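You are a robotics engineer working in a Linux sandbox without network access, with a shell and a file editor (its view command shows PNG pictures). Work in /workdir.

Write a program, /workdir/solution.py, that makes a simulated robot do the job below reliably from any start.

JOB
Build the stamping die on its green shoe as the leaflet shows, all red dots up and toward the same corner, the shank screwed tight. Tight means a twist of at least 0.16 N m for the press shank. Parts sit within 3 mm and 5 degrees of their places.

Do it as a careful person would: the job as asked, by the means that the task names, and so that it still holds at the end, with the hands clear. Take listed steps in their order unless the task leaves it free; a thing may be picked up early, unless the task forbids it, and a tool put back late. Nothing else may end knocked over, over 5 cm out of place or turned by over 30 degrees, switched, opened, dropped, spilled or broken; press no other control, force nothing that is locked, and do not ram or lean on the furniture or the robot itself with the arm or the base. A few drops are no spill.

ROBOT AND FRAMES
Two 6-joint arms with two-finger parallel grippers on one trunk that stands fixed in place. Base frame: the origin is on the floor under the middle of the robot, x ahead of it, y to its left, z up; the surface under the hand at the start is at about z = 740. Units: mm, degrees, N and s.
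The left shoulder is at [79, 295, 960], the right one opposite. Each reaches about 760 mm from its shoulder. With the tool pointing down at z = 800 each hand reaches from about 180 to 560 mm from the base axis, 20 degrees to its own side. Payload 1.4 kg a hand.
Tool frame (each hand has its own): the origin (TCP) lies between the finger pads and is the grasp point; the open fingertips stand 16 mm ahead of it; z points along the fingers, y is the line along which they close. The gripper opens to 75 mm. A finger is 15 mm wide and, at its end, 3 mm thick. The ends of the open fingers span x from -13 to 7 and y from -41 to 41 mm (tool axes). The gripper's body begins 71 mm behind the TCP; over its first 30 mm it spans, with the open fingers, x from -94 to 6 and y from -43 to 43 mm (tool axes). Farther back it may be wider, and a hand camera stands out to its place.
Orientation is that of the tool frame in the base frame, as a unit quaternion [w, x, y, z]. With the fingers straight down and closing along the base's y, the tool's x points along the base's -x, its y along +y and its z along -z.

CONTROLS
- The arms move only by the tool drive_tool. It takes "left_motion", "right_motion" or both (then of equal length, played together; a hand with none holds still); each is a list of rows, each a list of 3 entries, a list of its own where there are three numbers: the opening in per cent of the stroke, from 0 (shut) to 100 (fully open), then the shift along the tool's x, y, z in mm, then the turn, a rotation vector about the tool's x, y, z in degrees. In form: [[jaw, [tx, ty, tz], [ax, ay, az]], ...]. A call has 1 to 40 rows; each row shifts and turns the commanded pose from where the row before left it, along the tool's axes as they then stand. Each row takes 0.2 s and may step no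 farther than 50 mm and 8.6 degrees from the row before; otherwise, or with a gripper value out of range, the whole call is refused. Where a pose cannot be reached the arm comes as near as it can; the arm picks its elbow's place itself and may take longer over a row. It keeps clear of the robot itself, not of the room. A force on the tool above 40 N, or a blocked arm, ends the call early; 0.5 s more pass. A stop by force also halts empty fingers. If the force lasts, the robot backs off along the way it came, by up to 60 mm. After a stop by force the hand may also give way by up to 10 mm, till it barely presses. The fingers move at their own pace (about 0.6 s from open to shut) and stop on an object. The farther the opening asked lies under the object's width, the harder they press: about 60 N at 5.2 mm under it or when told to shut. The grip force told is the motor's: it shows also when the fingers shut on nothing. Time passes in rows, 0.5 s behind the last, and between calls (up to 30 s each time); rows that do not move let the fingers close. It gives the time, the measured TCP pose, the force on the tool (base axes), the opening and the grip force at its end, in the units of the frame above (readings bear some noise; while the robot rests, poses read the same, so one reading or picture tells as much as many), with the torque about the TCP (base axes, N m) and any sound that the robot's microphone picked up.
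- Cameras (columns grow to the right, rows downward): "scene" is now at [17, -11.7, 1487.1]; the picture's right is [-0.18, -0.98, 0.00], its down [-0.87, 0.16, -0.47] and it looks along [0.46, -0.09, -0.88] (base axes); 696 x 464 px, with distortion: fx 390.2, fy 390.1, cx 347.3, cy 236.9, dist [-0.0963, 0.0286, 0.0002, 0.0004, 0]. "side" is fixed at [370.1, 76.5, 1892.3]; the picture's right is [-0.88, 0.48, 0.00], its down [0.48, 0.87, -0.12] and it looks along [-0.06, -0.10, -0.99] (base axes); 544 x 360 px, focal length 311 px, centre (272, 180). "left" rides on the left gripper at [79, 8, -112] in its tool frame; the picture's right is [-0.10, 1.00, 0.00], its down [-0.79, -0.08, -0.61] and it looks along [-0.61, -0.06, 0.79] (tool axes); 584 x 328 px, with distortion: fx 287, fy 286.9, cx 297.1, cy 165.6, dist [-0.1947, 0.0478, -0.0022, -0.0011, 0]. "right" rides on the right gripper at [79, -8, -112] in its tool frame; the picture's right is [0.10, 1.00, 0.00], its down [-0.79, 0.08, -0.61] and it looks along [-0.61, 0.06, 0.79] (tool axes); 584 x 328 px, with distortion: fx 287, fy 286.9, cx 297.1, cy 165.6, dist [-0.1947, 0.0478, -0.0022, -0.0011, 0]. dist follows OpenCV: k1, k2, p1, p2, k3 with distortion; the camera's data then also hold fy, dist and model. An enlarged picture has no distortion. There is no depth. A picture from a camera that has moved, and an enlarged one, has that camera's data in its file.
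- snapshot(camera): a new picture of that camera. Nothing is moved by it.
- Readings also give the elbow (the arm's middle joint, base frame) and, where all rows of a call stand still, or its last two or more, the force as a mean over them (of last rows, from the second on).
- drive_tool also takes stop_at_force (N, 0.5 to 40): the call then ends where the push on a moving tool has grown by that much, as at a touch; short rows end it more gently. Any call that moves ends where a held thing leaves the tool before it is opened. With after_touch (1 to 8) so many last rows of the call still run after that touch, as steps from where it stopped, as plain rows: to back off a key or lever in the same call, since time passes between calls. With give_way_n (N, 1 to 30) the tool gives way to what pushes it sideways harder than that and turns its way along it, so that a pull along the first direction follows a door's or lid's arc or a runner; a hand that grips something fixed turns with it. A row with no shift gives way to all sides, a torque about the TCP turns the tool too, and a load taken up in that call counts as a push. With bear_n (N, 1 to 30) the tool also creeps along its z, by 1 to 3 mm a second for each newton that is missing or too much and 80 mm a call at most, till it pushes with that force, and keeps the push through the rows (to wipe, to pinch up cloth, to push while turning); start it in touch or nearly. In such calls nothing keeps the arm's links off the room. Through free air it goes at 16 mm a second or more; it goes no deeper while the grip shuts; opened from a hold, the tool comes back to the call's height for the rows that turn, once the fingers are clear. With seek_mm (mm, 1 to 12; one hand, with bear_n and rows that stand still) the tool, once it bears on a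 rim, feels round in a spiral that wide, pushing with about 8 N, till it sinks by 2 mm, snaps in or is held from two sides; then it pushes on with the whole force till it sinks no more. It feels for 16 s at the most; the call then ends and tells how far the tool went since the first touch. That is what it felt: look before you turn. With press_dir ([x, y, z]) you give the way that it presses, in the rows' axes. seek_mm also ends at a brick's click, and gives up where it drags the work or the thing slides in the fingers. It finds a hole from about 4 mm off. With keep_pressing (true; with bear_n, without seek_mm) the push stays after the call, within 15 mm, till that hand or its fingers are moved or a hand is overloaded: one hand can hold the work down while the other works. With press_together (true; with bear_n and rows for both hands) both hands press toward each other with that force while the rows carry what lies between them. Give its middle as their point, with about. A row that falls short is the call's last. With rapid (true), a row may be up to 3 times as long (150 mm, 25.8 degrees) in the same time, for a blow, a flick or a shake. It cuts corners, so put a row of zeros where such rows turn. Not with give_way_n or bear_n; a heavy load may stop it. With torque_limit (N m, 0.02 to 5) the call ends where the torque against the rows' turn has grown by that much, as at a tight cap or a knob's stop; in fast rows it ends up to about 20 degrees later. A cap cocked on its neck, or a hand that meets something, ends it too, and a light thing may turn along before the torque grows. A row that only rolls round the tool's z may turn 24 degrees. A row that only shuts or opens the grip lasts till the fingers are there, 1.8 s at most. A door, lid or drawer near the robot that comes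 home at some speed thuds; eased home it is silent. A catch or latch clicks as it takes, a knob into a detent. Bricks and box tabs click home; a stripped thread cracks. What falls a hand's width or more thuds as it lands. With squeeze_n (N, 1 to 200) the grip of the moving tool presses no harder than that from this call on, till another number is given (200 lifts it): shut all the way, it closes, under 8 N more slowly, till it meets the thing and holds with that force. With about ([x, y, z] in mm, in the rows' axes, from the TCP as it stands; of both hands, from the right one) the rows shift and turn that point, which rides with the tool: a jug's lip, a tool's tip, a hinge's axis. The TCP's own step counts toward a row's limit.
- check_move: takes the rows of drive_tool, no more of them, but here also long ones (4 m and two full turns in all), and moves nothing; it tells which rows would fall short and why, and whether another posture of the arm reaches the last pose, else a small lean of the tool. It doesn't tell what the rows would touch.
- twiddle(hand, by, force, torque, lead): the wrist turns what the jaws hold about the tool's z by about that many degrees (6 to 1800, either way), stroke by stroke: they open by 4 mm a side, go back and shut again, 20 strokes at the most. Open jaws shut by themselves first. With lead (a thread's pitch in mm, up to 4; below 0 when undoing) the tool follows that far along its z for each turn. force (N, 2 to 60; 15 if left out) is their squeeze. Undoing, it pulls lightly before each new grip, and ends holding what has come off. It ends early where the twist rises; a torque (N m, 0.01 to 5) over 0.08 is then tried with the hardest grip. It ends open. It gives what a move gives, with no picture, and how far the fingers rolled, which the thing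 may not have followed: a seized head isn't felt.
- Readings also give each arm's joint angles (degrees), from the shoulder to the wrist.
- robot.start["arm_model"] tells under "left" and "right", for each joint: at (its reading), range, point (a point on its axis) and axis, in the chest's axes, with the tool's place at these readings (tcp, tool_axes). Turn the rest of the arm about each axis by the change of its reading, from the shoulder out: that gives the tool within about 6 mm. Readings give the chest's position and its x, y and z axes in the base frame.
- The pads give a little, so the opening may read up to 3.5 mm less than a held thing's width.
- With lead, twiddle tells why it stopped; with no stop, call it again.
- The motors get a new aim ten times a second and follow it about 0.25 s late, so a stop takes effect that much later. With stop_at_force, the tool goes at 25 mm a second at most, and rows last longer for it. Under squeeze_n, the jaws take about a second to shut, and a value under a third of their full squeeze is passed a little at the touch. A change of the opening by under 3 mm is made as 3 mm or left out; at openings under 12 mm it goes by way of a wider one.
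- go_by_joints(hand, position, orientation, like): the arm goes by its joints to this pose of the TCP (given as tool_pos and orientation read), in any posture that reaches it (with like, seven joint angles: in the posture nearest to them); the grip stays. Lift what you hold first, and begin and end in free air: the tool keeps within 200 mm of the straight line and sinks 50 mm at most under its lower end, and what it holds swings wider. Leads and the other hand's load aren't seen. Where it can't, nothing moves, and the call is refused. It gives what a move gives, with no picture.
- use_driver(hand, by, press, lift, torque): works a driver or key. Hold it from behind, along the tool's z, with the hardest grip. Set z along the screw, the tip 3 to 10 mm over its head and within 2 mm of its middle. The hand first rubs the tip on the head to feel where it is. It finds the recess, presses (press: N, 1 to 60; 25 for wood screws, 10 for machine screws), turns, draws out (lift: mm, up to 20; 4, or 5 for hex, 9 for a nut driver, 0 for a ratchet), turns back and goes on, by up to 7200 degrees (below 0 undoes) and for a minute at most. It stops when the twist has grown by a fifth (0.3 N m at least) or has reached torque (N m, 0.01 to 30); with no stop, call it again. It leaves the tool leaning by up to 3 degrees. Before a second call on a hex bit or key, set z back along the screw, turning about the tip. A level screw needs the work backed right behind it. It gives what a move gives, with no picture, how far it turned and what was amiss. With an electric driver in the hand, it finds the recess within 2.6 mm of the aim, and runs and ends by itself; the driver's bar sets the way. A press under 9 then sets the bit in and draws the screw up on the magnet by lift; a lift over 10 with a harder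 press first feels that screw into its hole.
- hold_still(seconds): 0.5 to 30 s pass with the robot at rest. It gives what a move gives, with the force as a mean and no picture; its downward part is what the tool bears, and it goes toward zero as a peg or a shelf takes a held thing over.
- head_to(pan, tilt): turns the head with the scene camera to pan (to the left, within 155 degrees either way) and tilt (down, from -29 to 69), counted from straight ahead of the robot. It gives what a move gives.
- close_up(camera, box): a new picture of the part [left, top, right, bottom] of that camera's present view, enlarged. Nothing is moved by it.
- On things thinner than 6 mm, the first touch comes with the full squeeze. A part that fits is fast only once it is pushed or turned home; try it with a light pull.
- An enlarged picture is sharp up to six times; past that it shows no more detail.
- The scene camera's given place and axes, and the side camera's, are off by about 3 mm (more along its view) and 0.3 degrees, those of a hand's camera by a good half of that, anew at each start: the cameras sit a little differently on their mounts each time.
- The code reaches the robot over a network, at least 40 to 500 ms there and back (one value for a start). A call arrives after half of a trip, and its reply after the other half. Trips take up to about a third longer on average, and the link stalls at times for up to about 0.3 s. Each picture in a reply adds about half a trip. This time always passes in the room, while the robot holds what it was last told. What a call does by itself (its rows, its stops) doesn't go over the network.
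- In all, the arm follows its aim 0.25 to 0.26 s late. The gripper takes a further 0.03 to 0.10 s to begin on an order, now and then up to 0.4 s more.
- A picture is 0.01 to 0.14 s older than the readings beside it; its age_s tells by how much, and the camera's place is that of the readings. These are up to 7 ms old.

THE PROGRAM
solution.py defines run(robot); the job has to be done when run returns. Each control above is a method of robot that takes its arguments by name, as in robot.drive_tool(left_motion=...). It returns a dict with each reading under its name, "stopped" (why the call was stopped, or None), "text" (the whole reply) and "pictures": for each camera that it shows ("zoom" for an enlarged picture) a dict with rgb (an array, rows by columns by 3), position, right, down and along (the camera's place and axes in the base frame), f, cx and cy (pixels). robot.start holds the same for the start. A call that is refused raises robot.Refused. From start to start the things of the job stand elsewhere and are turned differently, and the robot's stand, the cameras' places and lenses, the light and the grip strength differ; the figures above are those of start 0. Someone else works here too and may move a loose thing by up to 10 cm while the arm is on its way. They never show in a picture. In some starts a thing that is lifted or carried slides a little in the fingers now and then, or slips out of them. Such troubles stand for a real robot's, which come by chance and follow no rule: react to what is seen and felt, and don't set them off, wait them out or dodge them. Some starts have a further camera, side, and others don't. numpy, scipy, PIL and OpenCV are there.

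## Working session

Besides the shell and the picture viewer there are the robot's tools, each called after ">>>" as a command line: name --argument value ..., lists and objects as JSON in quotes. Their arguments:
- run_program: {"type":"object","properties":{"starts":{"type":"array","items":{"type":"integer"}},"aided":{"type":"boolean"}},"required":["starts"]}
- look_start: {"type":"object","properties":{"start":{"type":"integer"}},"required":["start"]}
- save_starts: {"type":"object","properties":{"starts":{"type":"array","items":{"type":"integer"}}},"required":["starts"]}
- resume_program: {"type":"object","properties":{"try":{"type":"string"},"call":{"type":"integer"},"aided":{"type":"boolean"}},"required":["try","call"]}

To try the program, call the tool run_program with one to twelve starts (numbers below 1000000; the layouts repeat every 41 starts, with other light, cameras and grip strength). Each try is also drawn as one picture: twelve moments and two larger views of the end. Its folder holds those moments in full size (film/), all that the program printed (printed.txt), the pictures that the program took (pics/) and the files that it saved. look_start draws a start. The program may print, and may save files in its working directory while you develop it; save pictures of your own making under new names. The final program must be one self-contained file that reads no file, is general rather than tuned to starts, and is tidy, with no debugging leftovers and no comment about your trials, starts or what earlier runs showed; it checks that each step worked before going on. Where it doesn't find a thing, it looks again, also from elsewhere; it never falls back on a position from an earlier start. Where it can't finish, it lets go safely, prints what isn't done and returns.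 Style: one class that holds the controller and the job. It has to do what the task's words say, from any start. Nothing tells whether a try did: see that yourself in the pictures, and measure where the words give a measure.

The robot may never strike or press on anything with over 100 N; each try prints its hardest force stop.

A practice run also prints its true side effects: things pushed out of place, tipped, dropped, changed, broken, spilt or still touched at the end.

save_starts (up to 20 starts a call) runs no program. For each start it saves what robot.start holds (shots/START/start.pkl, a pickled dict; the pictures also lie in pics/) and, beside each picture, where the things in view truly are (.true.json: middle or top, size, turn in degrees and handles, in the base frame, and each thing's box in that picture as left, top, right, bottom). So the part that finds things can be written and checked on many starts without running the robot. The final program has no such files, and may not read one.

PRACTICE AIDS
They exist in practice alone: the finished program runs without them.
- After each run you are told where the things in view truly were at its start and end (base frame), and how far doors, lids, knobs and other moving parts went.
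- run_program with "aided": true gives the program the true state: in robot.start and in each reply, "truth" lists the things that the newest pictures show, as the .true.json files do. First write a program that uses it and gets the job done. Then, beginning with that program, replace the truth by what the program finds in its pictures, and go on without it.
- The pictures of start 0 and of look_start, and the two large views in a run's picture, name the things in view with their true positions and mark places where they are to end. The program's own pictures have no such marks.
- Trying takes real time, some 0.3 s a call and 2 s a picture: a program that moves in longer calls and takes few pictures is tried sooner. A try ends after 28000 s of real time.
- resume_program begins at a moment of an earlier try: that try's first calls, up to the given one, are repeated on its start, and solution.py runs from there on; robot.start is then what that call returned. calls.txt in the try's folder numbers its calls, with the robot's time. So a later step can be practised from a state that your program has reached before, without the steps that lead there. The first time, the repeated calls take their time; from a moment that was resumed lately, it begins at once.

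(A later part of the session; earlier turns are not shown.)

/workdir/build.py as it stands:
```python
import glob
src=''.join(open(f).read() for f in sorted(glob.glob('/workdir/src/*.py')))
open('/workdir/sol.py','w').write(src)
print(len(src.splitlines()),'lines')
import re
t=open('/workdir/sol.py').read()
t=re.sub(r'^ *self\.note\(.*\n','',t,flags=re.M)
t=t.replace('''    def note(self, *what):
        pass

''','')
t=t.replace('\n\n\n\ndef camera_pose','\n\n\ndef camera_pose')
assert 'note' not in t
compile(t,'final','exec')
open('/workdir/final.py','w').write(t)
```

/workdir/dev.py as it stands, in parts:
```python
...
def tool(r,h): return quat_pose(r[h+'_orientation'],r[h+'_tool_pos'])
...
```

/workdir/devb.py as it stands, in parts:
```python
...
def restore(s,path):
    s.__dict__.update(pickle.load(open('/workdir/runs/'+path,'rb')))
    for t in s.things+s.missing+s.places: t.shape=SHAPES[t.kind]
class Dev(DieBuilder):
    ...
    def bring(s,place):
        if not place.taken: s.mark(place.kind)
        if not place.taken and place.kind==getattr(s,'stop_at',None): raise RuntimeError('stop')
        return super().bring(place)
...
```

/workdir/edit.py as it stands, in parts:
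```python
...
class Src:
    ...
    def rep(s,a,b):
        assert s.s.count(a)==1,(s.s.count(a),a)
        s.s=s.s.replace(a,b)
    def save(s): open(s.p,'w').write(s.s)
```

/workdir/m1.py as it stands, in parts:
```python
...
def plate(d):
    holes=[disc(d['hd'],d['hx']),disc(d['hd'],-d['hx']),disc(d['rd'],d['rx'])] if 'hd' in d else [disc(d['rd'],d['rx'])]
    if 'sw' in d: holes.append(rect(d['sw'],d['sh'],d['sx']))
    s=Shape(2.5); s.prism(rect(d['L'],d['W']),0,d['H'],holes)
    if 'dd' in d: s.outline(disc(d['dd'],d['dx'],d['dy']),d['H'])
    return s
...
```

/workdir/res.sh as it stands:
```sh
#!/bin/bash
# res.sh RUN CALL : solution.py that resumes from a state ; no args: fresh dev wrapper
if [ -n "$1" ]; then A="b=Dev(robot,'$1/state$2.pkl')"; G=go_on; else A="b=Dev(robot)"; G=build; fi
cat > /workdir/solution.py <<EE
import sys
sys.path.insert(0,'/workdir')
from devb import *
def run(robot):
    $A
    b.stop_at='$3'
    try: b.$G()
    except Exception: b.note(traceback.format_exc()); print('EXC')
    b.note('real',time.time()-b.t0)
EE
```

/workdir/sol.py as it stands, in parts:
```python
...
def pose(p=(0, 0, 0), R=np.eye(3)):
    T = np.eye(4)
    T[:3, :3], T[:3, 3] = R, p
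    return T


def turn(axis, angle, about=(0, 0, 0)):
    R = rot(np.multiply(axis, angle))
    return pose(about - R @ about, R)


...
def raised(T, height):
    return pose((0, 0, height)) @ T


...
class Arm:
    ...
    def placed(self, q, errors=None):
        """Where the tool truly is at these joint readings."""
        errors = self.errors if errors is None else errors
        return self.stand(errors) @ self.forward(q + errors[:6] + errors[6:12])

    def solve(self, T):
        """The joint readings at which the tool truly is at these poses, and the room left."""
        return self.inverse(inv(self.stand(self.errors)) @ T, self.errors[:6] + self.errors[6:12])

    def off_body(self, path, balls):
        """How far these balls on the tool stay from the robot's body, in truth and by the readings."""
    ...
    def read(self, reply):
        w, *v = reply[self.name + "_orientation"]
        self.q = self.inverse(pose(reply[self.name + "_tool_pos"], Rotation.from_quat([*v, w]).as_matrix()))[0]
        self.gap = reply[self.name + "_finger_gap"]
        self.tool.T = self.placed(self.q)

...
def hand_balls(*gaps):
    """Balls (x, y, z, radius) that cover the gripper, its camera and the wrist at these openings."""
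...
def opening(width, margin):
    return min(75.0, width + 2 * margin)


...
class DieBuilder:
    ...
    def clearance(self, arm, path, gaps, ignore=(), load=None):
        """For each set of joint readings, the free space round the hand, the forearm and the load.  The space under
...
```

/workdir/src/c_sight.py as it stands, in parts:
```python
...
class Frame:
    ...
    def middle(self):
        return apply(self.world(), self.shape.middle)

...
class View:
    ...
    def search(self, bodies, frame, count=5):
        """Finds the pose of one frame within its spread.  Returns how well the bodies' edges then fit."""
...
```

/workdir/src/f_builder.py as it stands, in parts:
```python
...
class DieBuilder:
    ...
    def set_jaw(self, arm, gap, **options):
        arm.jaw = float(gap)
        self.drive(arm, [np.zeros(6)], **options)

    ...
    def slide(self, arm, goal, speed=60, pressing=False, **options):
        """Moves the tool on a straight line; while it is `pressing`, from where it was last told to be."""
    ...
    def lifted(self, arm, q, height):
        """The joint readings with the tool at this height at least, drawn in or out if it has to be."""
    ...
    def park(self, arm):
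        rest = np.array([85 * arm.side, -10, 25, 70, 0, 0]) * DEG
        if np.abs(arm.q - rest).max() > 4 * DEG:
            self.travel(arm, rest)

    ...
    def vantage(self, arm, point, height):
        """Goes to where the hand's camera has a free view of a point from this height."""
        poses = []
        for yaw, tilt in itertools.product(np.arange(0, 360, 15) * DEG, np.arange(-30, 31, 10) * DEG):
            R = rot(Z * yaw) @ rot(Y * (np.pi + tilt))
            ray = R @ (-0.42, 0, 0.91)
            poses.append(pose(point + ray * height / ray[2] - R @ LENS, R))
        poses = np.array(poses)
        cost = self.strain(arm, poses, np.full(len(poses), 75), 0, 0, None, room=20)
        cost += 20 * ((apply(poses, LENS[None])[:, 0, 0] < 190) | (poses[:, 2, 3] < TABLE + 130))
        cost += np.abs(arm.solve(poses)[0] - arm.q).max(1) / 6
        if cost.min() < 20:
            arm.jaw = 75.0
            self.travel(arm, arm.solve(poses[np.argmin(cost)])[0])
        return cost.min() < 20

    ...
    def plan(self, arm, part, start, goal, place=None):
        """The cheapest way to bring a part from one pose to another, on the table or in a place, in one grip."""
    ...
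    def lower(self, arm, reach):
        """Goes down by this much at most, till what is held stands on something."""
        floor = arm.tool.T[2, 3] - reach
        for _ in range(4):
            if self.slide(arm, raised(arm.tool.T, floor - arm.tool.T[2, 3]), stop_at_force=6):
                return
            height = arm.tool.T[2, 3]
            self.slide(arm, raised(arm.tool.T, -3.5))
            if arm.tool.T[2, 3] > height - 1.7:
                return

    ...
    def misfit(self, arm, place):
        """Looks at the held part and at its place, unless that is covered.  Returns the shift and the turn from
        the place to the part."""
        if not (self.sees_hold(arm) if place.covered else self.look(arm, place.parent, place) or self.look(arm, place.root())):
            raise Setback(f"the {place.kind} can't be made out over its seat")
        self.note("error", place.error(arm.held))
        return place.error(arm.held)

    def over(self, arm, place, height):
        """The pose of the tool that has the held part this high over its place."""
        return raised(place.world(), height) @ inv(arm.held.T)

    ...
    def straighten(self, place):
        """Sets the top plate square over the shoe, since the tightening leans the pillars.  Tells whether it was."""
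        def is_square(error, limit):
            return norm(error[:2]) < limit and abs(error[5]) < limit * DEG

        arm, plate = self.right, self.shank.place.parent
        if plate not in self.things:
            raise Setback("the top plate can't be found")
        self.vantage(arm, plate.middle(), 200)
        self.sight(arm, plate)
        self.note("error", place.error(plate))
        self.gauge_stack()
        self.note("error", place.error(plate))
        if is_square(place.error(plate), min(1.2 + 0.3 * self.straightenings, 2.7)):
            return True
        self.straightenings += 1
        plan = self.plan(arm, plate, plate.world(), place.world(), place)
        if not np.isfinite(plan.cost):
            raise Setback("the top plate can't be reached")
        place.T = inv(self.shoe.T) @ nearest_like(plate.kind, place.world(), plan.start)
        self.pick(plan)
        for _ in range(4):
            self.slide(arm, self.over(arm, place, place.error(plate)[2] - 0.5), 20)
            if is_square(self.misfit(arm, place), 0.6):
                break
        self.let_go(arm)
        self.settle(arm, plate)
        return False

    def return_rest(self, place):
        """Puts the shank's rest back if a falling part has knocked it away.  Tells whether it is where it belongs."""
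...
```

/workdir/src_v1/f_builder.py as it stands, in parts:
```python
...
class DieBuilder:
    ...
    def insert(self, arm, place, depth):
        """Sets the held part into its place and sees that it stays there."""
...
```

>>> run_program --starts '[27,28,29,30,63,65,66,137,123,130]'

```text
start 27: the program ran to its end; ended at 918 s after 640 calls; force stops 0; side effects: none; picture: runs/043_start27/film.png
truly, at the start (base frame, mm): die shoe middle [411.0, -174.0, 756.0], turned -87.0 degrees; die insert middle [301.0, -226.0, 750.0], turned 126.0 degrees; guide pillar middle [510.0, -337.0, 802.0], turned -100.0 degrees; strip guide middle [298.0, -114.0, 747.0], turned -153.0 degrees; die spring middle [595.0, -445.0, 756.0], turned 179.0 degrees; guide pillar middle [501.0, -386.0, 802.0], turned -100.0 degrees; strip guide middle [376.0, 38.0, 747.0], turned -93.0 degrees; die spring middle [334.0, -385.0, 756.0], turned -34.0 degrees; stripper plate middle [509.0, 67.0, 744.0], turned 173.0 degrees; punch plate middle [378.0, 235.0, 746.0], turned 53.0 degrees; round punch middle [493.0, -436.0, 775.0], turned -100.0 degrees; square punch middle [396.0, -419.0, 769.0], turned -178.0 degrees; top plate middle [539.0, -185.0, 749.0], turned 113.0 degrees; press shank middle [265.0, -418.0, 753.0], turned 45.0 degrees; tool block middle [497.0, -411.0, 755.0], turned -100.0 degrees; shank rest middle [380.0, -490.0, 745.0], turned -90.0 degrees
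truly, at the end (base frame, mm): die shoe middle [411.0, -174.0, 756.0], turned -87.0 degrees; die insert middle [411.0, -174.0, 764.0], turned -87.0 degrees; guide pillar middle [408.0, -116.0, 802.0], turned 125.0 degrees; strip guide middle [440.0, -172.0, 771.0], turned 93.0 degrees; die spring middle [414.0, -232.0, 802.0], turned -89.0 degrees; guide pillar middle [414.0, -232.0, 802.0], turned -85.0 degrees; strip guide middle [382.0, -176.0, 771.0], turned -87.0 degrees; die spring middle [408.0, -116.0, 802.0], turned -140.0 degrees; stripper plate middle [411.0, -174.0, 782.0], turned -87.0 degrees; punch plate middle [411.0, -174.0, 824.0], turned -88.0 degrees; round punch middle [410.0, -158.0, 810.0], turned -58.0 degrees; square punch middle [412.0, -186.0, 810.0], turned 92.0 degrees; top plate middle [411.0, -174.0, 839.0], turned -87.0 degrees; press shank middle [411.0, -174.0, 865.0], turned -112.0 degrees; shank rest middle [381.0, -490.0, 745.0], turned -90.0 degrees
Setback: the stripper slipped out of the fingers.
The die is built.

start 28: the program ran to its end; ended at 948 s after 595 calls; force stops 0; side effects: none; picture: runs/043_start28/film.png
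truly, at the start (base frame, mm): die shoe middle [450.0, -126.0, 756.0], turned 173.0 degrees; die insert middle [551.0, 204.0, 750.0], turned -4.0 degrees; guide pillar middle [591.0, -361.0, 802.0], turned -85.0 degrees; strip guide middle [288.0, 151.0, 747.0], turned 133.0 degrees; die spring middle [441.0, -367.0, 756.0], turned -40.0 degrees; guide pillar middle [596.0, -410.0, 802.0], turned -85.0 degrees; strip guide middle [618.0, -58.0, 747.0], turned 42.0 degrees; die spring middle [424.0, -283.0, 756.0], turned 24.0 degrees; stripper plate middle [360.0, 150.0, 744.0], turned -90.0 degrees; punch plate middle [447.0, 132.0, 746.0], turned -96.0 degrees; round punch middle [600.0, -460.0, 775.0], turned -85.0 degrees; square punch middle [434.0, -548.0, 769.0], turned 32.0 degrees; top plate middle [603.0, 69.0, 749.0], turned -98.0 degrees; press shank middle [589.0, -155.0, 753.0], turned -143.0 degrees; shank rest middle [430.0, -490.0, 745.0], turned -90.0 degrees; tool block middle [598.0, -435.0, 755.0], turned -85.0 degrees
truly, at the end (base frame, mm): die shoe middle [450.0, -126.0, 756.0], turned 173.0 degrees; die insert middle [450.0, -126.0, 764.0], turned 173.0 degrees; guide pillar middle [509.0, -133.0, 802.0], turned 84.0 degrees; strip guide middle [453.0, -98.0, 771.0], turned 172.0 degrees; die spring middle [394.0, -118.0, 802.0], turned -107.0 degrees; guide pillar middle [393.0, -118.0, 802.0], turned 138.0 degrees; strip guide middle [446.0, -155.0, 771.0], turned 173.0 degrees; die spring middle [509.0, -134.0, 802.0], turned 151.0 degrees; stripper plate middle [451.0, -126.0, 782.0], turned 172.0 degrees; punch plate middle [451.0, -125.0, 824.0], turned 172.0 degrees; round punch middle [467.0, -128.0, 810.0], turned -23.0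 degrees; square punch middle [439.0, -124.0, 810.0], turned -8.0 degrees; top plate middle [452.0, -125.0, 839.0], turned -8.0 degrees; press shank middle [452.0, -125.0, 865.0], turned 144.0 degrees; shank rest middle [430.0, -491.0, 745.0], turned -90.0 degrees
The die is built.

start 29: the program ran to its end; ended at 896 s after 565 calls; force stops 0; side effects: none; picture: runs/043_start29/film.png
truly, at the start (base frame, mm): die shoe middle [394.0, -217.0, 756.0], turned -5.0 degrees; die insert middle [265.0, 1.0, 750.0], turned -95.0 degrees; guide pillar middle [449.0, -388.0, 802.0], turned -93.0 degrees; strip guide middle [257.0, -259.0, 747.0], turned -56.0 degrees; die spring middle [360.0, -384.0, 756.0], turned 7.0 degrees; guide pillar middle [446.0, -438.0, 802.0], turned -93.0 degrees; strip guide middle [354.0, -71.0, 747.0], turned -140.0 degrees; die spring middle [223.0, -351.0, 756.0], turned -76.0 degrees; stripper plate middle [219.0, 145.0, 744.0], turned -105.0 degrees; punch plate middle [367.0, 117.0, 746.0], turned -111.0 degrees; round punch middle [443.0, -488.0, 775.0], turned -93.0 degrees; square punch middle [270.0, -325.0, 769.0], turned 93.0 degrees; top plate middle [586.0, 145.0, 749.0], turned -85.0 degrees; press shank middle [535.0, -410.0, 753.0], turned 175.0 degrees; tool block middle [445.0, -463.0, 755.0], turned -93.0 degrees; shank rest middle [330.0, -490.0, 745.0], turned -90.0 degrees
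truly, at the end (base frame, mm): die shoe middle [394.0, -217.0, 756.0], turned -5.0 degrees; die insert middle [394.0, -217.0, 764.0], turned -5.0 degrees; guide pillar middle [452.0, -222.0, 802.0], turned -4.0 degrees; strip guide middle [396.0, -188.0, 771.0], turned -5.0 degrees; die spring middle [336.0, -212.0, 802.0], turned 1.0 degrees; guide pillar middle [336.0, -212.0, 802.0], turned -6.0 degrees; strip guide middle [392.0, -246.0, 771.0], turned 176.0 degrees; die spring middle [452.0, -222.0, 802.0], turned 99.0 degrees; stripper plate middle [394.0, -217.0, 782.0], turned -5.0 degrees; punch plate middle [394.0, -216.0, 824.0], turned -5.0 degrees; round punch middle [378.0, -215.0, 810.0], turned 115.0 degrees; square punch middle [406.0, -217.0, 810.0], turned -6.0 degrees; top plate middle [394.0, -216.0, 839.0], turned -5.0 degrees; press shank middle [394.0, -216.0, 865.0], turned -65.0 degrees; shank rest middle [331.0, -490.0, 745.0], turned -90.0 degrees; tool block middle [444.0, -463.0, 755.0], turned -93.0 degrees
Setback: there is no room for the hand.
Setback: the punch plate slipped out of the fingers.
The die is built.

start 30: the program ran to its end; ended at 968 s after 582 calls; force stops 0; side effects: none; picture: runs/043_start30/film.png
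truly, at the start (base frame, mm): die shoe middle [334.0, -207.0, 756.0], turned -9.0 degrees; die insert middle [239.0, -68.0, 750.0], turned -165.0 degrees; guide pillar middle [400.0, -370.0, 802.0], turned -79.0 degrees; strip guide middle [474.0, 64.0, 747.0], turned 135.0 degrees; die spring middle [217.0, -364.0, 756.0], turned 156.0 degrees; guide pillar middle [409.0, -419.0, 802.0], turned -79.0 degrees; strip guide middle [285.0, 46.0, 747.0], turned 162.0 degrees; die spring middle [407.0, -69.0, 756.0], turned 123.0 degrees; stripper plate middle [237.0, 200.0, 744.0], turned 6.0 degrees; punch plate middle [360.0, 200.0, 746.0], turned -90.0 degrees; round punch middle [418.0, -468.0, 775.0], turned -79.0 degrees; square punch middle [280.0, -513.0, 769.0], turned -4.0 degrees; top plate middle [492.0, 185.0, 749.0], turned -18.0 degrees; press shank middle [550.0, -380.0, 753.0], turned -159.0 degrees; shank rest middle [330.0, -440.0, 745.0], turned -90.0 degrees; tool block middle [413.0, -444.0, 755.0], turned -79.0 degrees
truly, at the end (base frame, mm): die shoe middle [334.0, -207.0, 756.0], turned -9.0 degrees; die insert middle [335.0, -207.0, 764.0], turned -9.0 degrees; guide pillar middle [391.0, -216.0, 802.0], turned -9.0 degrees; strip guide middle [339.0, -178.0, 771.0], turned 171.0 degrees; die spring middle [391.0, -216.0, 802.0], turned -63.0 degrees; guide pillar middle [276.0, -198.0, 802.0], turned -9.0 degrees; strip guide middle [330.0, -235.0, 771.0], turned -9.0 degrees; die spring middle [276.0, -197.0, 802.0], turned 113.0 degrees; stripper plate middle [334.0, -206.0, 782.0], turned -9.0 degrees; punch plate middle [333.0, -207.0, 824.0], turned -10.0 degrees; square punch middle [345.0, -209.0, 810.0], turned -9.0 degrees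; top plate middle [333.0, -207.0, 839.0], turned -9.0 degrees; press shank middle [333.0, -207.0, 865.0], turned -59.0 degrees; shank rest middle [330.0, -443.0, 745.0], turned -90.0 degrees; tool block middle [413.0, -444.0, 755.0], turned -79.0 degrees
Setback: there is no room for the hand.
The die is built.

start 63: the program ran to its end; ended at 952 s after 637 calls; force stops 0; side effects: none; picture: runs/043_start63/film.png
truly, at the start (base frame, mm): die shoe middle [346.0, -204.0, 756.0], turned -177.0 degrees; die insert middle [214.0, -75.0, 750.0], turned 66.0 degrees; guide pillar middle [504.0, -336.0, 802.0], turned -91.0 degrees; strip guide middle [492.0, -254.0, 747.0], turned -162.0 degrees; die spring middle [466.0, -150.0, 756.0], turned 101.0 degrees; guide pillar middle [503.0, -386.0, 802.0], turned -91.0 degrees; strip guide middle [220.0, -363.0, 747.0], turned 143.0 degrees; die spring middle [421.0, -326.0, 756.0], turned -112.0 degrees; stripper plate middle [201.0, 71.0, 744.0], turned 95.0 degrees; punch plate middle [336.0, 86.0, 746.0], turned -54.0 degrees; round punch middle [502.0, -436.0, 775.0], turned -91.0 degrees; square punch middle [329.0, -452.0, 769.0], turned -10.0 degrees; top plate middle [484.0, -28.0, 749.0], turned 59.0 degrees; press shank middle [240.0, -492.0, 753.0], turned -3.0 degrees; shank rest middle [330.0, -540.0, 745.0], turned -90.0 degrees; tool block middle [502.0, -411.0, 755.0], turned -91.0 degrees
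truly, at the end (base frame, mm): die shoe middle [346.0, -204.0, 756.0], turned -177.0 degrees; die insert middle [346.0, -204.0, 764.0], turned -177.0 degrees; guide pillar middle [288.0, -206.0, 802.0], turned -87.0 degrees; strip guide middle [345.0, -175.0, 771.0], turned -177.0 degrees; die spring middle [288.0, -206.0, 802.0], turned 19.0 degrees; guide pillar middle [404.0, -201.0, 802.0], turned -88.0 degrees; strip guide middle [347.0, -233.0, 771.0], turned 2.0 degrees; die spring middle [404.0, -201.0, 802.0], turned 163.0 degrees; stripper plate middle [347.0, -204.0, 782.0], turned -177.0 degrees; punch plate middle [346.0, -204.0, 824.0], turned -178.0 degrees; round punch middle [362.0, -203.0, 810.0], turned 77.0 degrees; square punch middle [334.0, -204.0, 810.0], turned 2.0 degrees; top plate middle [347.0, -204.0, 839.0], turned 2.0 degrees; press shank middle [347.0, -204.0, 865.0], turned -83.0 degrees; shank rest middle [334.0, -541.0, 745.0], turned -90.0 degrees
Setback: there is no room for the hand.
Setback: the arm can't get there.
Setback: there is no room for the hand.
Setback: there is no room for the hand.
The die is built.

start 65: the program ran to its end; ended at 974 s after 599 calls; force stops 2, the hardest at 44 N; side effects: none; picture: runs/043_start65/film.png
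truly, at the start (base frame, mm): die shoe middle [343.0, -207.0, 756.0], turned 91.0 degrees; die insert middle [495.0, -37.0, 750.0], turned -169.0 degrees; guide pillar middle [451.0, -343.0, 802.0], turned -90.0 degrees; strip guide middle [199.0, -155.0, 747.0], turned -33.0 degrees; die spring middle [437.0, -238.0, 756.0], turned -98.0 degrees; guide pillar middle [450.0, -393.0, 802.0], turned -90.0 degrees; strip guide middle [508.0, -154.0, 747.0], turned -135.0 degrees; die spring middle [212.0, -528.0, 756.0], turned 151.0 degrees; stripper plate middle [245.0, 237.0, 744.0], turned -59.0 degrees; punch plate middle [245.0, 1.0, 746.0], turned -41.0 degrees; round punch middle [450.0, -443.0, 775.0], turned -90.0 degrees; square punch middle [513.0, -403.0, 769.0], turned -93.0 degrees; top plate middle [498.0, 130.0, 749.0], turned 133.0 degrees; press shank middle [222.0, -240.0, 753.0], turned 111.0 degrees; shank rest middle [330.0, -490.0, 745.0], turned -90.0 degrees; tool block middle [450.0, -418.0, 755.0], turned -90.0 degrees
truly, at the end (base frame, mm): die shoe middle [343.0, -207.0, 756.0], turned 91.0 degrees; die insert middle [343.0, -207.0, 764.0], turned 90.0 degrees; guide pillar middle [343.0, -265.0, 802.0], turned 33.0 degrees; strip guide middle [313.0, -207.0, 771.0], turned -90.0 degrees; die spring middle [342.0, -265.0, 802.0], turned -9.0 degrees; guide pillar middle [343.0, -149.0, 802.0], turned 88.0 degrees; strip guide middle [372.0, -207.0, 771.0], turned -89.0 degrees; die spring middle [343.0, -148.0, 802.0], turned 30.0 degrees; stripper plate middle [343.0, -207.0, 782.0], turned 90.0 degrees; punch plate middle [343.0, -206.0, 824.0], turned 89.0 degrees; round punch middle [342.0, -222.0, 810.0], turned -61.0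 degrees; square punch middle [343.0, -194.0, 810.0], turned -92.0 degrees; top plate middle [343.0, -207.0, 839.0], turned 89.0 degrees; press shank middle [343.0, -207.0, 865.0], turned 110.0 degrees; shank rest middle [330.0, -491.0, 745.0], turned -90.0 degrees
Setback: there is no room for the hand.
Setback: the arm can't get there.
The die is built.

start 66: the program ran to its end; ended at 849 s after 588 calls; force stops 0; side effects: none; picture: runs/043_start66/film.png
truly, at the start (base frame, mm): die shoe middle [393.0, -123.0, 756.0], turned -101.0 degrees; die insert middle [251.0, -154.0, 750.0], turned -63.0 degrees; guide pillar middle [461.0, -282.0, 802.0], turned -86.0 degrees; strip guide middle [246.0, 128.0, 747.0], turned -64.0 degrees; die spring middle [390.0, 29.0, 756.0], turned -60.0 degrees; guide pillar middle [465.0, -332.0, 802.0], turned -86.0 degrees; strip guide middle [389.0, 100.0, 747.0], turned -177.0 degrees; die spring middle [210.0, -2.0, 756.0], turned 146.0 degrees; stripper plate middle [259.0, 274.0, 744.0], turned 92.0 degrees; punch plate middle [373.0, 271.0, 746.0], turned -83.0 degrees; round punch middle [469.0, -382.0, 775.0], turned -86.0 degrees; square punch middle [496.0, -202.0, 769.0], turned 59.0 degrees; top plate middle [544.0, 207.0, 749.0], turned 158.0 degrees; press shank middle [373.0, -267.0, 753.0], turned 4.0 degrees; shank rest middle [330.0, -390.0, 745.0], turned -90.0 degrees; tool block middle [467.0, -357.0, 755.0], turned -86.0 degrees
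truly, at the end (base frame, mm): die shoe middle [393.0, -123.0, 756.0], turned -101.0 degrees; die insert middle [393.0, -123.0, 764.0], turned -101.0 degrees; guide pillar middle [405.0, -66.0, 802.0], turned -134.0 degrees; strip guide middle [421.0, -129.0, 771.0], turned -101.0 degrees; die spring middle [406.0, -66.0, 802.0], turned 107.0 degrees; guide pillar middle [381.0, -180.0, 802.0], turned -92.0 degrees; strip guide middle [364.0, -117.0, 771.0], turned 79.0 degrees; die spring middle [381.0, -180.0, 802.0], turned -166.0 degrees; stripper plate middle [393.0, -123.0, 782.0], turned -102.0 degrees; punch plate middle [393.0, -123.0, 824.0], turned -103.0 degrees; round punch middle [396.0, -107.0, 810.0], turned -58.0 degrees; square punch middle [391.0, -134.0, 810.0], turned 77.0 degrees; top plate middle [393.0, -123.0, 839.0], turned 78.0 degrees; press shank middle [393.0, -123.0, 865.0], turned -94.0 degrees; shank rest middle [334.0, -391.0, 745.0], turned -90.0 degrees
The die is built.

start 137: the program ran to its end; ended at 1034 s after 619 calls; force stops 0; side effects: none; picture: runs/043_start137/film.png
truly, at the start (base frame, mm): die shoe middle [264.0, -346.0, 756.0], turned -12.0 degrees; die insert middle [334.0, -187.0, 750.0], turned -162.0 degrees; guide pillar middle [430.0, -414.0, 802.0], turned -93.0 degrees; strip guide middle [461.0, -176.0, 747.0], turned -15.0 degrees; die spring middle [549.0, -496.0, 756.0], turned -13.0 degrees; guide pillar middle [428.0, -464.0, 802.0], turned -93.0 degrees; strip guide middle [214.0, -15.0, 747.0], turned -168.0 degrees; die spring middle [288.0, -572.0, 756.0], turned 43.0 degrees; stripper plate middle [297.0, -75.0, 744.0], turned 0.0 degrees; punch plate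 middle [225.0, 161.0, 746.0], turned -110.0 degrees; round punch middle [425.0, -514.0, 775.0], turned -93.0 degrees; square punch middle [624.0, -547.0, 769.0], turned -161.0 degrees; top plate middle [597.0, 137.0, 749.0], turned -49.0 degrees; press shank middle [199.0, -497.0, 753.0], turned 130.0 degrees; shank rest middle [330.0, -490.0, 745.0], turned -90.0 degrees; tool block middle [427.0, -489.0, 755.0], turned -93.0 degrees
truly, at the end (base frame, mm): die shoe middle [264.0, -346.0, 756.0], turned -12.0 degrees; die insert middle [264.0, -345.0, 764.0], turned -12.0 degrees; guide pillar middle [320.0, -358.0, 802.0], turned 33.0 degrees; strip guide middle [258.0, -374.0, 771.0], turned 168.0 degrees; die spring middle [320.0, -359.0, 802.0], turned 49.0 degrees; guide pillar middle [207.0, -334.0, 802.0], turned 80.0 degrees; strip guide middle [269.0, -317.0, 771.0], turned -12.0 degrees; die spring middle [206.0, -334.0, 802.0], turned 153.0 degrees; stripper plate middle [263.0, -346.0, 782.0], turned -12.0 degrees; punch plate middle [263.0, -346.0, 824.0], turned -13.0 degrees; round punch middle [248.0, -342.0, 810.0], turned 152.0 degrees; square punch middle [275.0, -348.0, 810.0], turned 168.0 degrees; top plate middle [263.0, -346.0, 839.0], turned -12.0 degrees; press shank middle [263.0, -346.0, 865.0], turned 47.0 degrees; shank rest middle [330.0, -489.0, 745.0], turned -90.0 degrees; tool block middle [426.0, -489.0, 755.0], turned -93.0 degrees
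Setback: the guide doesn't go down.
The die is built.

start 123: the program ran to its end; ended at 737 s after 512 calls; force stops 0; side effects: none; picture: runs/043_start123/film.png
truly, at the start (base frame, mm): die shoe middle [306.0, -85.0, 756.0], turned 54.0 degrees; die insert middle [354.0, 97.0, 750.0], turned 30.0 degrees; guide pillar middle [560.0, -239.0, 802.0], turned -103.0 degrees; strip guide middle [252.0, 52.0, 747.0], turned 18.0 degrees; die spring middle [450.0, -140.0, 756.0], turned 105.0 degrees; guide pillar middle [550.0, -288.0, 802.0], turned -103.0 degrees; strip guide middle [446.0, -66.0, 747.0], turned 59.0 degrees; die spring middle [389.0, -240.0, 756.0], turned 155.0 degrees; stripper plate middle [265.0, 204.0, 744.0], turned 96.0 degrees; punch plate middle [475.0, 334.0, 746.0], turned 6.0 degrees; round punch middle [539.0, -337.0, 775.0], turned -103.0 degrees; square punch middle [291.0, -362.0, 769.0], turned -162.0 degrees; top plate middle [463.0, 106.0, 749.0], turned -76.0 degrees; press shank middle [426.0, -509.0, 753.0], turned -123.0 degrees; shank rest middle [380.0, -390.0, 745.0], turned -90.0 degrees; tool block middle [544.0, -313.0, 755.0], turned -103.0 degrees
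truly, at the end (base frame, mm): die shoe middle [306.0, -85.0, 756.0], turned 54.0 degrees; die insert middle [306.0, -86.0, 764.0], turned 55.0 degrees; guide pillar middle [341.0, -39.0, 802.0], turned 23.0 degrees; strip guide middle [283.0, -69.0, 771.0], turned 54.0 degrees; die spring middle [340.0, -39.0, 802.0], turned 158.0 degrees; guide pillar middle [272.0, -132.0, 802.0], turned 132.0 degrees; strip guide middle [330.0, -102.0, 771.0], turned 55.0 degrees; die spring middle [271.0, -132.0, 802.0], turned -152.0 degrees; stripper plate middle [307.0, -85.0, 782.0], turned 54.0 degrees; punch plate middle [306.0, -86.0, 824.0], turned 53.0 degrees; round punch middle [296.0, -98.0, 810.0], turned -156.0 degrees; square punch middle [313.0, -76.0, 810.0], turned -127.0 degrees; top plate middle [307.0, -86.0, 839.0], turned -126.0 degrees; press shank middle [307.0, -86.0, 865.0], turned -16.0 degrees; shank rest middle [383.0, -391.0, 745.0], turned -90.0 degrees
The die is built.

start 130: the program ran to its end; ended at 800 s after 531 calls; force stops 0; side effects: none; picture: runs/043_start130/film.png
truly, at the start (base frame, mm): die shoe middle [353.0, -205.0, 756.0], turned -87.0 degrees; die insert middle [246.0, -172.0, 750.0], turned 166.0 degrees; guide pillar middle [495.0, -390.0, 802.0], turned -92.0 degrees; strip guide middle [450.0, -130.0, 747.0], turned -64.0 degrees; die spring middle [340.0, -643.0, 756.0], turned -123.0 degrees; guide pillar middle [494.0, -440.0, 802.0], turned -92.0 degrees; strip guide middle [218.0, -76.0, 747.0], turned -177.0 degrees; die spring middle [380.0, -329.0, 756.0], turned -9.0 degrees; stripper plate middle [247.0, 102.0, 744.0], turned 101.0 degrees; punch plate middle [361.0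, 111.0, 746.0], turned -89.0 degrees; round punch middle [492.0, -490.0, 775.0], turned -92.0 degrees; square punch middle [502.0, -239.0, 769.0], turned -53.0 degrees; top plate middle [472.0, 17.0, 749.0], turned -105.0 degrees; press shank middle [317.0, -352.0, 753.0], turned -84.0 degrees; tool block middle [493.0, -465.0, 755.0], turned -92.0 degrees; shank rest middle [330.0, -540.0, 745.0], turned -90.0 degrees
truly, at the end (base frame, mm): die shoe middle [353.0, -205.0, 756.0], turned -87.0 degrees; die insert middle [353.0, -205.0, 764.0], turned -87.0 degrees; guide pillar middle [351.0, -147.0, 802.0], turned -135.0 degrees; strip guide middle [323.0, -207.0, 771.0], turned -87.0 degrees; die spring middle [355.0, -263.0, 802.0], turned 150.0 degrees; guide pillar middle [355.0, -263.0, 802.0], turned -87.0 degrees; strip guide middle [382.0, -204.0, 771.0], turned -87.0 degrees; die spring middle [351.0, -147.0, 802.0], turned -82.0 degrees; stripper plate middle [353.0, -205.0, 782.0], turned -88.0 degrees; punch plate middle [353.0, -205.0, 824.0], turned -88.0 degrees; round punch middle [352.0, -189.0, 810.0], turned 32.0 degrees; square punch middle [353.0, -217.0, 810.0], turned -89.0 degrees; top plate middle [353.0, -205.0, 839.0], turned -88.0 degrees; press shank middle [353.0, -205.0, 865.0], turned -43.0 degrees; shank rest middle [333.0, -539.0, 745.0], turned -90.0 degrees
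Setback: the guide slipped out of the fingers.
The die is built.
```

```bash
cd /workdir; awk '/MARK straighten/{p=1} p' runs/043_start28/log.txt | grep -E "error|MARK|gauge" | cut -c1-100; echo; grep -B8 -A3 "passed its limit" runs/043_start65/log.txt | sed -E 's/ +/ /g' | cut -c1-190; python3 lg.py runs/043_start65 | grep -B3 -A2 SETBACK | cut -c1-200; python3 lg.py runs/043_start137 | grep -B1 -A2 SETBACK | cut -c1-700
```

```text
 904.4 MARK straighten 567
 907.0 error [0.96 0.49 0.04 | 0.21 -0.23 -1.93]
 913.9 gauge fit 0.86
 913.9 gauge 238 None
 913.9 error [1.33 0.62 -0.11 | 0.00 -0.46 -1.75]
 930.1 error [0.83 0.29 -0.18 | 0.19 -0.48 -0.79]
 931.7 error [1.15 0.06 0.37 | 0.06 -0.35 -0.30]
 933.0 error [1.13 -0.35 0.17 | 0.00 -0.27 0.04]
 934.4 error [0.86 -0.01 0.04 | 0.11 -0.37 0.18]
 938.2 error [0.33 0.29 0.27 | 0.52 -0.42 0.00]
 938.2 MARK straighten 591
 942.6 error [0.79 0.45 0.13 | 0.07 -0.41 -0.44]
 948.1 gauge fit 0.85
 948.1 gauge 249 None
 948.1 error [1.02 0.18 0.17 | -0.19 -0.32 -0.22]
 948.1 MARK recover 595

 589.7 . r 1 miss [-0.44 -0.03 1.42 | -0.12 -0.07 0.41] F [-0.1, -0.1, 0.1] Tz 0.00 gap 25.80 54.90 
 591.7 . r 7 miss [-0.64 0.18 -2.32 | 0.28 -0.32 0.03] F [-0.9, 0.4, -2.0] Tz 0.01 gap 25.80 55.40 
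 591.7 hold 171 shank 0.83 [1.34 0.12 0.37 | -0.02 0.81 0.21]
 596.6 . r 19 miss [0.16 -2.59 2.20 | -0.99 0.46 -0.07] F [0.5, -0.5, -1.1] Tz 0.01 gap 25.80 55.00 
 596.6 hold 172 shank 0.86 [-0.02 0.01 -0.11 | -0.00 -0.01 0.01]
 598.1 . r 3 miss [-0.80 1.07 -1.46 | 0.08 0.19 -0.14] F [0.0, -0.3, -0.1] Tz -0.01 gap 25.80 55.00 
 599.8 . r 6 miss [-0.98 -0.70 20.66 | 0.19 0.30 -0.10] F [-1.1, 0.0, -1.5] Tz 0.01 gap 25.80 54.70 stopped in row 4 (right hand): the force on the tool changed by as much as was asked; the 
 600.6 . r 1 miss [-0.10 1.24 1.61 | 0.32 0.06 0.04] F [-5.1, -9.5, 26.7] Tz -0.07 gap 25.80 54.70 
 601.9 . r 5 miss [1.47 1.91 17.71 | 0.80 -0.26 0.10] F [-2.7, -4.1, 18.6] Tz -0.08 gap 25.80 54.90 stopped in row 3 (right hand): the force on the tool passed its limit at 41 N (the reading
 602.9 . r 1 miss [0.17 0.34 3.44 | 0.49 -0.05 0.06] F [-3.4, -5.5, 20.9] Tz -0.06 gap 25.80 55.00 stopped in row 1 (right hand): the force on the tool passed its limit at 44 N (the readings
 604.1 . r 1 miss [2.49 0.84 0.55 | 0.15 -0.22 -0.07] F [-1.3, -4.6, 16.4] Tz 0.01 gap 31.60 0.10 
 606.0 . r 6 miss [-4.39 0.40 -2.95 | -0.35 0.92 0.03] F [-1.1, -0.1, -0.7] Tz -0.01 gap 31.80 0.00 
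 606.0 look 173 shank [0.79 0.79 0.61] f 532 rel [-0.09 -2.56 1.23 | -0.25 -0.43 0.09] 
526.7 #367 top plate 0.3 (0.8,0d,z32) (0.4,0d,z23) (0.6,0d,z0) (0.5,0d,z1)
565.7 #394 shank inf ((5.5), 'right', ([ 268.0, -242.7, 754.9 ])) ((3.1), 'right', ([ 0., 40., 0.])) look 170 shank [0. 0. 0.]FAIL
606.0 #413 shank 3.6 ((4.0), 'right', ([ 243.6, -224.4, 754.9 ]))
 606.0 SETBACK there is no room for the hand
606.0 #413 recover
632.0 #423 shank 6.4 ((3.7), 'right', ([ 238.4, -293.9 , 754.9 ]))
 662.3 SETBACK the arm can't get there
662.3 #426 recover
670.0 #436 shank 6.5 ((4.4), 'right', ([ 247.8, -212.8, 754.9 ]))
69.2 #42 guide 0.4 W (1.5,0d,z11) (0.4,0d,z11) (0.4,0d,z6) (0.8,1d,z6) (0.7,1d,z6) W (0.5,0d,z6) W (0.7,0d,z6) W (1.0,0d,z6)
 135.2 SETBACK the guide doesn't go down
135.2 #79 recover (0.7,1d,z-1)
149.6 #93 guide inf ((2.0), 'right', ([221.6, 9.4 , 740. ]))
```

```bash
cd /workdir; cat > q15.py <<'E'
from devb import *
import glob,re,io
class Stop(Exception): pass
for f in sorted(glob.glob('runs/039_start*/log.txt')+glob.glob('runs/043_start*/log.txt')):
    run=f.split('/')[1]; L=open(f).read().split('\n')
    for i,l in enumerate(L):
        if 'no room' not in l: continue
        j=i
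        while 'MARK' not in L[j]: j-=1
        call=L[j].split()[-1]; kind=' '.join(L[j].split()[2:-1])
        if i-j>2: print(run,call,kind,'later',i-j); continue
        b=DieBuilder.__new__(DieBuilder); restore(b,f'{run}/state{call}.pkl')
        place=b.stand if kind=='shank' else [p for p in b.places if not p.taken][0]
        def travel(arm,goal):
            T=arm.placed(goal); q=goal[None]; g=(round(arm.gap),75)
            keep=b.things; out=[]
            for t in keep:
                b.things=[t]; c=b.clearance(arm,q,g)[0]
                b.things=[]; c0=b.clearance(arm,q,g)[0]
                if c<c0-1e-6 and c<3: out.append((t.kind,round(c,1)))
            b.things=keep
            print(run,call,kind,arm.name,'hover',T[:3,3].round(),'grip',None if b.attempt is None else b.attempt[:3,3].round(),'z',T[:3,2].round(2),'body',arm.off_body(q,hand_balls(*g)).round(1),'narrow',arm.off_body(q,hand_balls(40)).round(1),out)
            raise Stop
        b.travel=travel; b.wake=lambda arm:0
        try: b.bring(place)
        except Stop: pass
E
OMP_NUM_THREADS=1 python3 q15.py
```

```text
039_start22 182 stripper left hover [222. 104. 816.] grip [203. 127. 768.] z [-0.17 -0.04 -0.98] body [9.2] narrow [25.] []
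039_start25 281 spring right hover [209.  -1. 807.] grip [209.  -1. 764.] z [-0.18  0.18 -0.97] body [4.9] narrow [17.2] []
043_start29 223 spring right hover [ 225. -357.  806.] grip [ 225. -357.  769.] z [-0.07  0.11 -0.99] body [6.9] narrow [22.3] [('square punch', np.float64(-2.5))]
043_start30 233 spring right hover [ 218. -366.  805.] grip [ 218. -366.  764.] z [-0.07  0.11 -0.99] body [-5.] narrow [10.3] []
043_start63 142 stripper left hover [219. -15. 815.] grip [205.  12. 768.] z [-0.17 -0.04 -0.98] body [6.1] narrow [21.4] []
043_start63 193 stripper left hover [197. 131. 789.] grip [197. 131. 767.] z [-0.23 -0.09 -0.97] body [-12.9] narrow [1.7] []
043_start63 202 stripper right hover [208.  15. 783.] grip [208.  15. 768.] z [-0.12 -0.13 -0.98] body [2.] narrow [14.] []
043_start65 413 shank right hover [ 257. -210.  803.] grip [ 257. -210.  761.] z [-0.03  0.07 -1.  ] body [1.2] narrow [17.] [('top plate', np.float64(-0.5))]
```

```bash
cd /workdir; cat > /tmp/e1.py <<'E'
import sys; sys.path.insert(0,'/workdir')
from edit import Src
s=Src('/workdir/src/f_builder.py')
s.rep('''        arm.jaw = 75.0
        self.travel(arm, self.lifted(arm, arm.solve(self.attempt)[0], hover))
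''','''        if self.clearance(arm, arm.solve(raised(self.attempt, hover - self.attempt[2, 3]))[0][None], (75,))[0] > 8:
            arm.jaw = 75.0
        else:
            self.park(arm)
            self.set_jaw(arm, opening(plan.width, 6))
        self.travel(arm, self.lifted(arm, arm.solve(self.attempt)[0], hover))
''')
s.rep('''            if arm.tool.T[2, 3] > height - 1.7:
''','''            if arm.tool.T[2, 3] > height - 1.7 or self.reply[arm.name + "_wrist_force"][2] > 14:
''')
s.rep('''        for _ in range(4):
            self.slide(arm, self.over(arm, place, place.error(plate)[2] - 0.5), 20)
            if is_square(self.misfit(arm, place), 0.6):
                break
''','''        self.slide(arm, self.over(arm, place, place.error(plate)[2] - 0.5), 20)
        for _ in range(3):
            error = self.misfit(arm, place)
            if is_square(error, 0.5):
                break
            back = pose(-0.8 * error[:3] * [1, 1, 0]) @ turn(Z, -0.8 * error[5], plate.middle())
            self.slide(arm, back @ arm.placed(arm.aim), 20, pressing=True)
''')
s.save()
E
python3 /tmp/e1.py; python3 build.py; python3 - <<'E'
import glob,re,numpy as np
F=[]
for f in glob.glob('/workdir/runs/043*/log.txt')+glob.glob('/workdir/runs/039*/log.txt'):
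    for l in open(f):
        m=re.search(r' \. \w (\d+) .* F \[(.*?)\]',l)
        if m and int(m[1])>14 and 'stopped' not in l: F.append(eval(m[2]))
F=np.array(F); print(len(F),np.percentile(F[:,2],[0,1,50,99,100]))
E
./res.sh 043_start28 567; python3 - <<'E'
s=open('/workdir/solution.py').read()
s+='''    r=robot.snapshot(camera='scene')
    for t in r['truth']:
        if t['name'] in('die shoe','top plate','punch plate'): print(t['name'],t['centre'],t['yaw'])
'''
open('/workdir/solution.py','w').write(s)
E
```

```text
2008 lines
1028 [-7.4   -6.573  0.2    8.4   14.7  ]
```

>>> resume_program --try "043_start28" --call 567 --aided true

```text
start 28: the program ran to its end; ended at 987 s after 60 calls; force stops 0; side effects: none; picture: runs/044_start28/film.png
truly, at the start (base frame, mm): die shoe middle [450.0, -126.0, 756.0], turned 173.0 degrees; die insert middle [551.0, 204.0, 750.0], turned -4.0 degrees; guide pillar middle [591.0, -361.0, 802.0], turned -85.0 degrees; strip guide middle [288.0, 151.0, 747.0], turned 133.0 degrees; die spring middle [441.0, -367.0, 756.0], turned -40.0 degrees; guide pillar middle [596.0, -410.0, 802.0], turned -85.0 degrees; strip guide middle [618.0, -58.0, 747.0], turned 42.0 degrees; die spring middle [424.0, -283.0, 756.0], turned 24.0 degrees; stripper plate middle [360.0, 150.0, 744.0], turned -90.0 degrees; punch plate middle [447.0, 132.0, 746.0], turned -96.0 degrees; round punch middle [600.0, -460.0, 775.0], turned -85.0 degrees; square punch middle [434.0, -548.0, 769.0], turned 32.0 degrees; top plate middle [603.0, 69.0, 749.0], turned -98.0 degrees; press shank middle [589.0, -155.0, 753.0], turned -143.0 degrees; shank rest middle [430.0, -490.0, 745.0], turned -90.0 degrees; tool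 block middle [598.0, -435.0, 755.0], turned -85.0 degrees
truly, at the end (base frame, mm): die shoe middle [450.0, -126.0, 756.0], turned 173.0 degrees; die insert middle [450.0, -126.0, 764.0], turned 173.0 degrees; guide pillar middle [508.0, -133.0, 802.0], turned 85.0 degrees; strip guide middle [453.0, -98.0, 771.0], turned 172.0 degrees; die spring middle [394.0, -118.0, 802.0], turned -107.0 degrees; guide pillar middle [394.0, -118.0, 802.0], turned 137.0 degrees; strip guide middle [446.0, -155.0, 771.0], turned 173.0 degrees; die spring middle [509.0, -134.0, 802.0], turned 151.0 degrees; stripper plate middle [451.0, -126.0, 782.0], turned 172.0 degrees; punch plate middle [452.0, -125.0, 824.0], turned 172.0 degrees; round punch middle [467.0, -128.0, 810.0], turned -23.0 degrees; square punch middle [439.0, -124.0, 810.0], turned -8.0 degrees; top plate middle [452.0, -125.0, 839.0], turned -8.0 degrees; press shank middle [452.0, -125.0, 865.0], turned 141.0 degrees; shank rest middle [430.0, -491.0, 745.0], turned -90.0 degrees
The die is built.
die shoe [450.0, -126.0, 756.0] 173.0
punch plate [452.0, -125.0, 824.0] 172.0
top plate [452.0, -125.0, 839.0] -8.0
```

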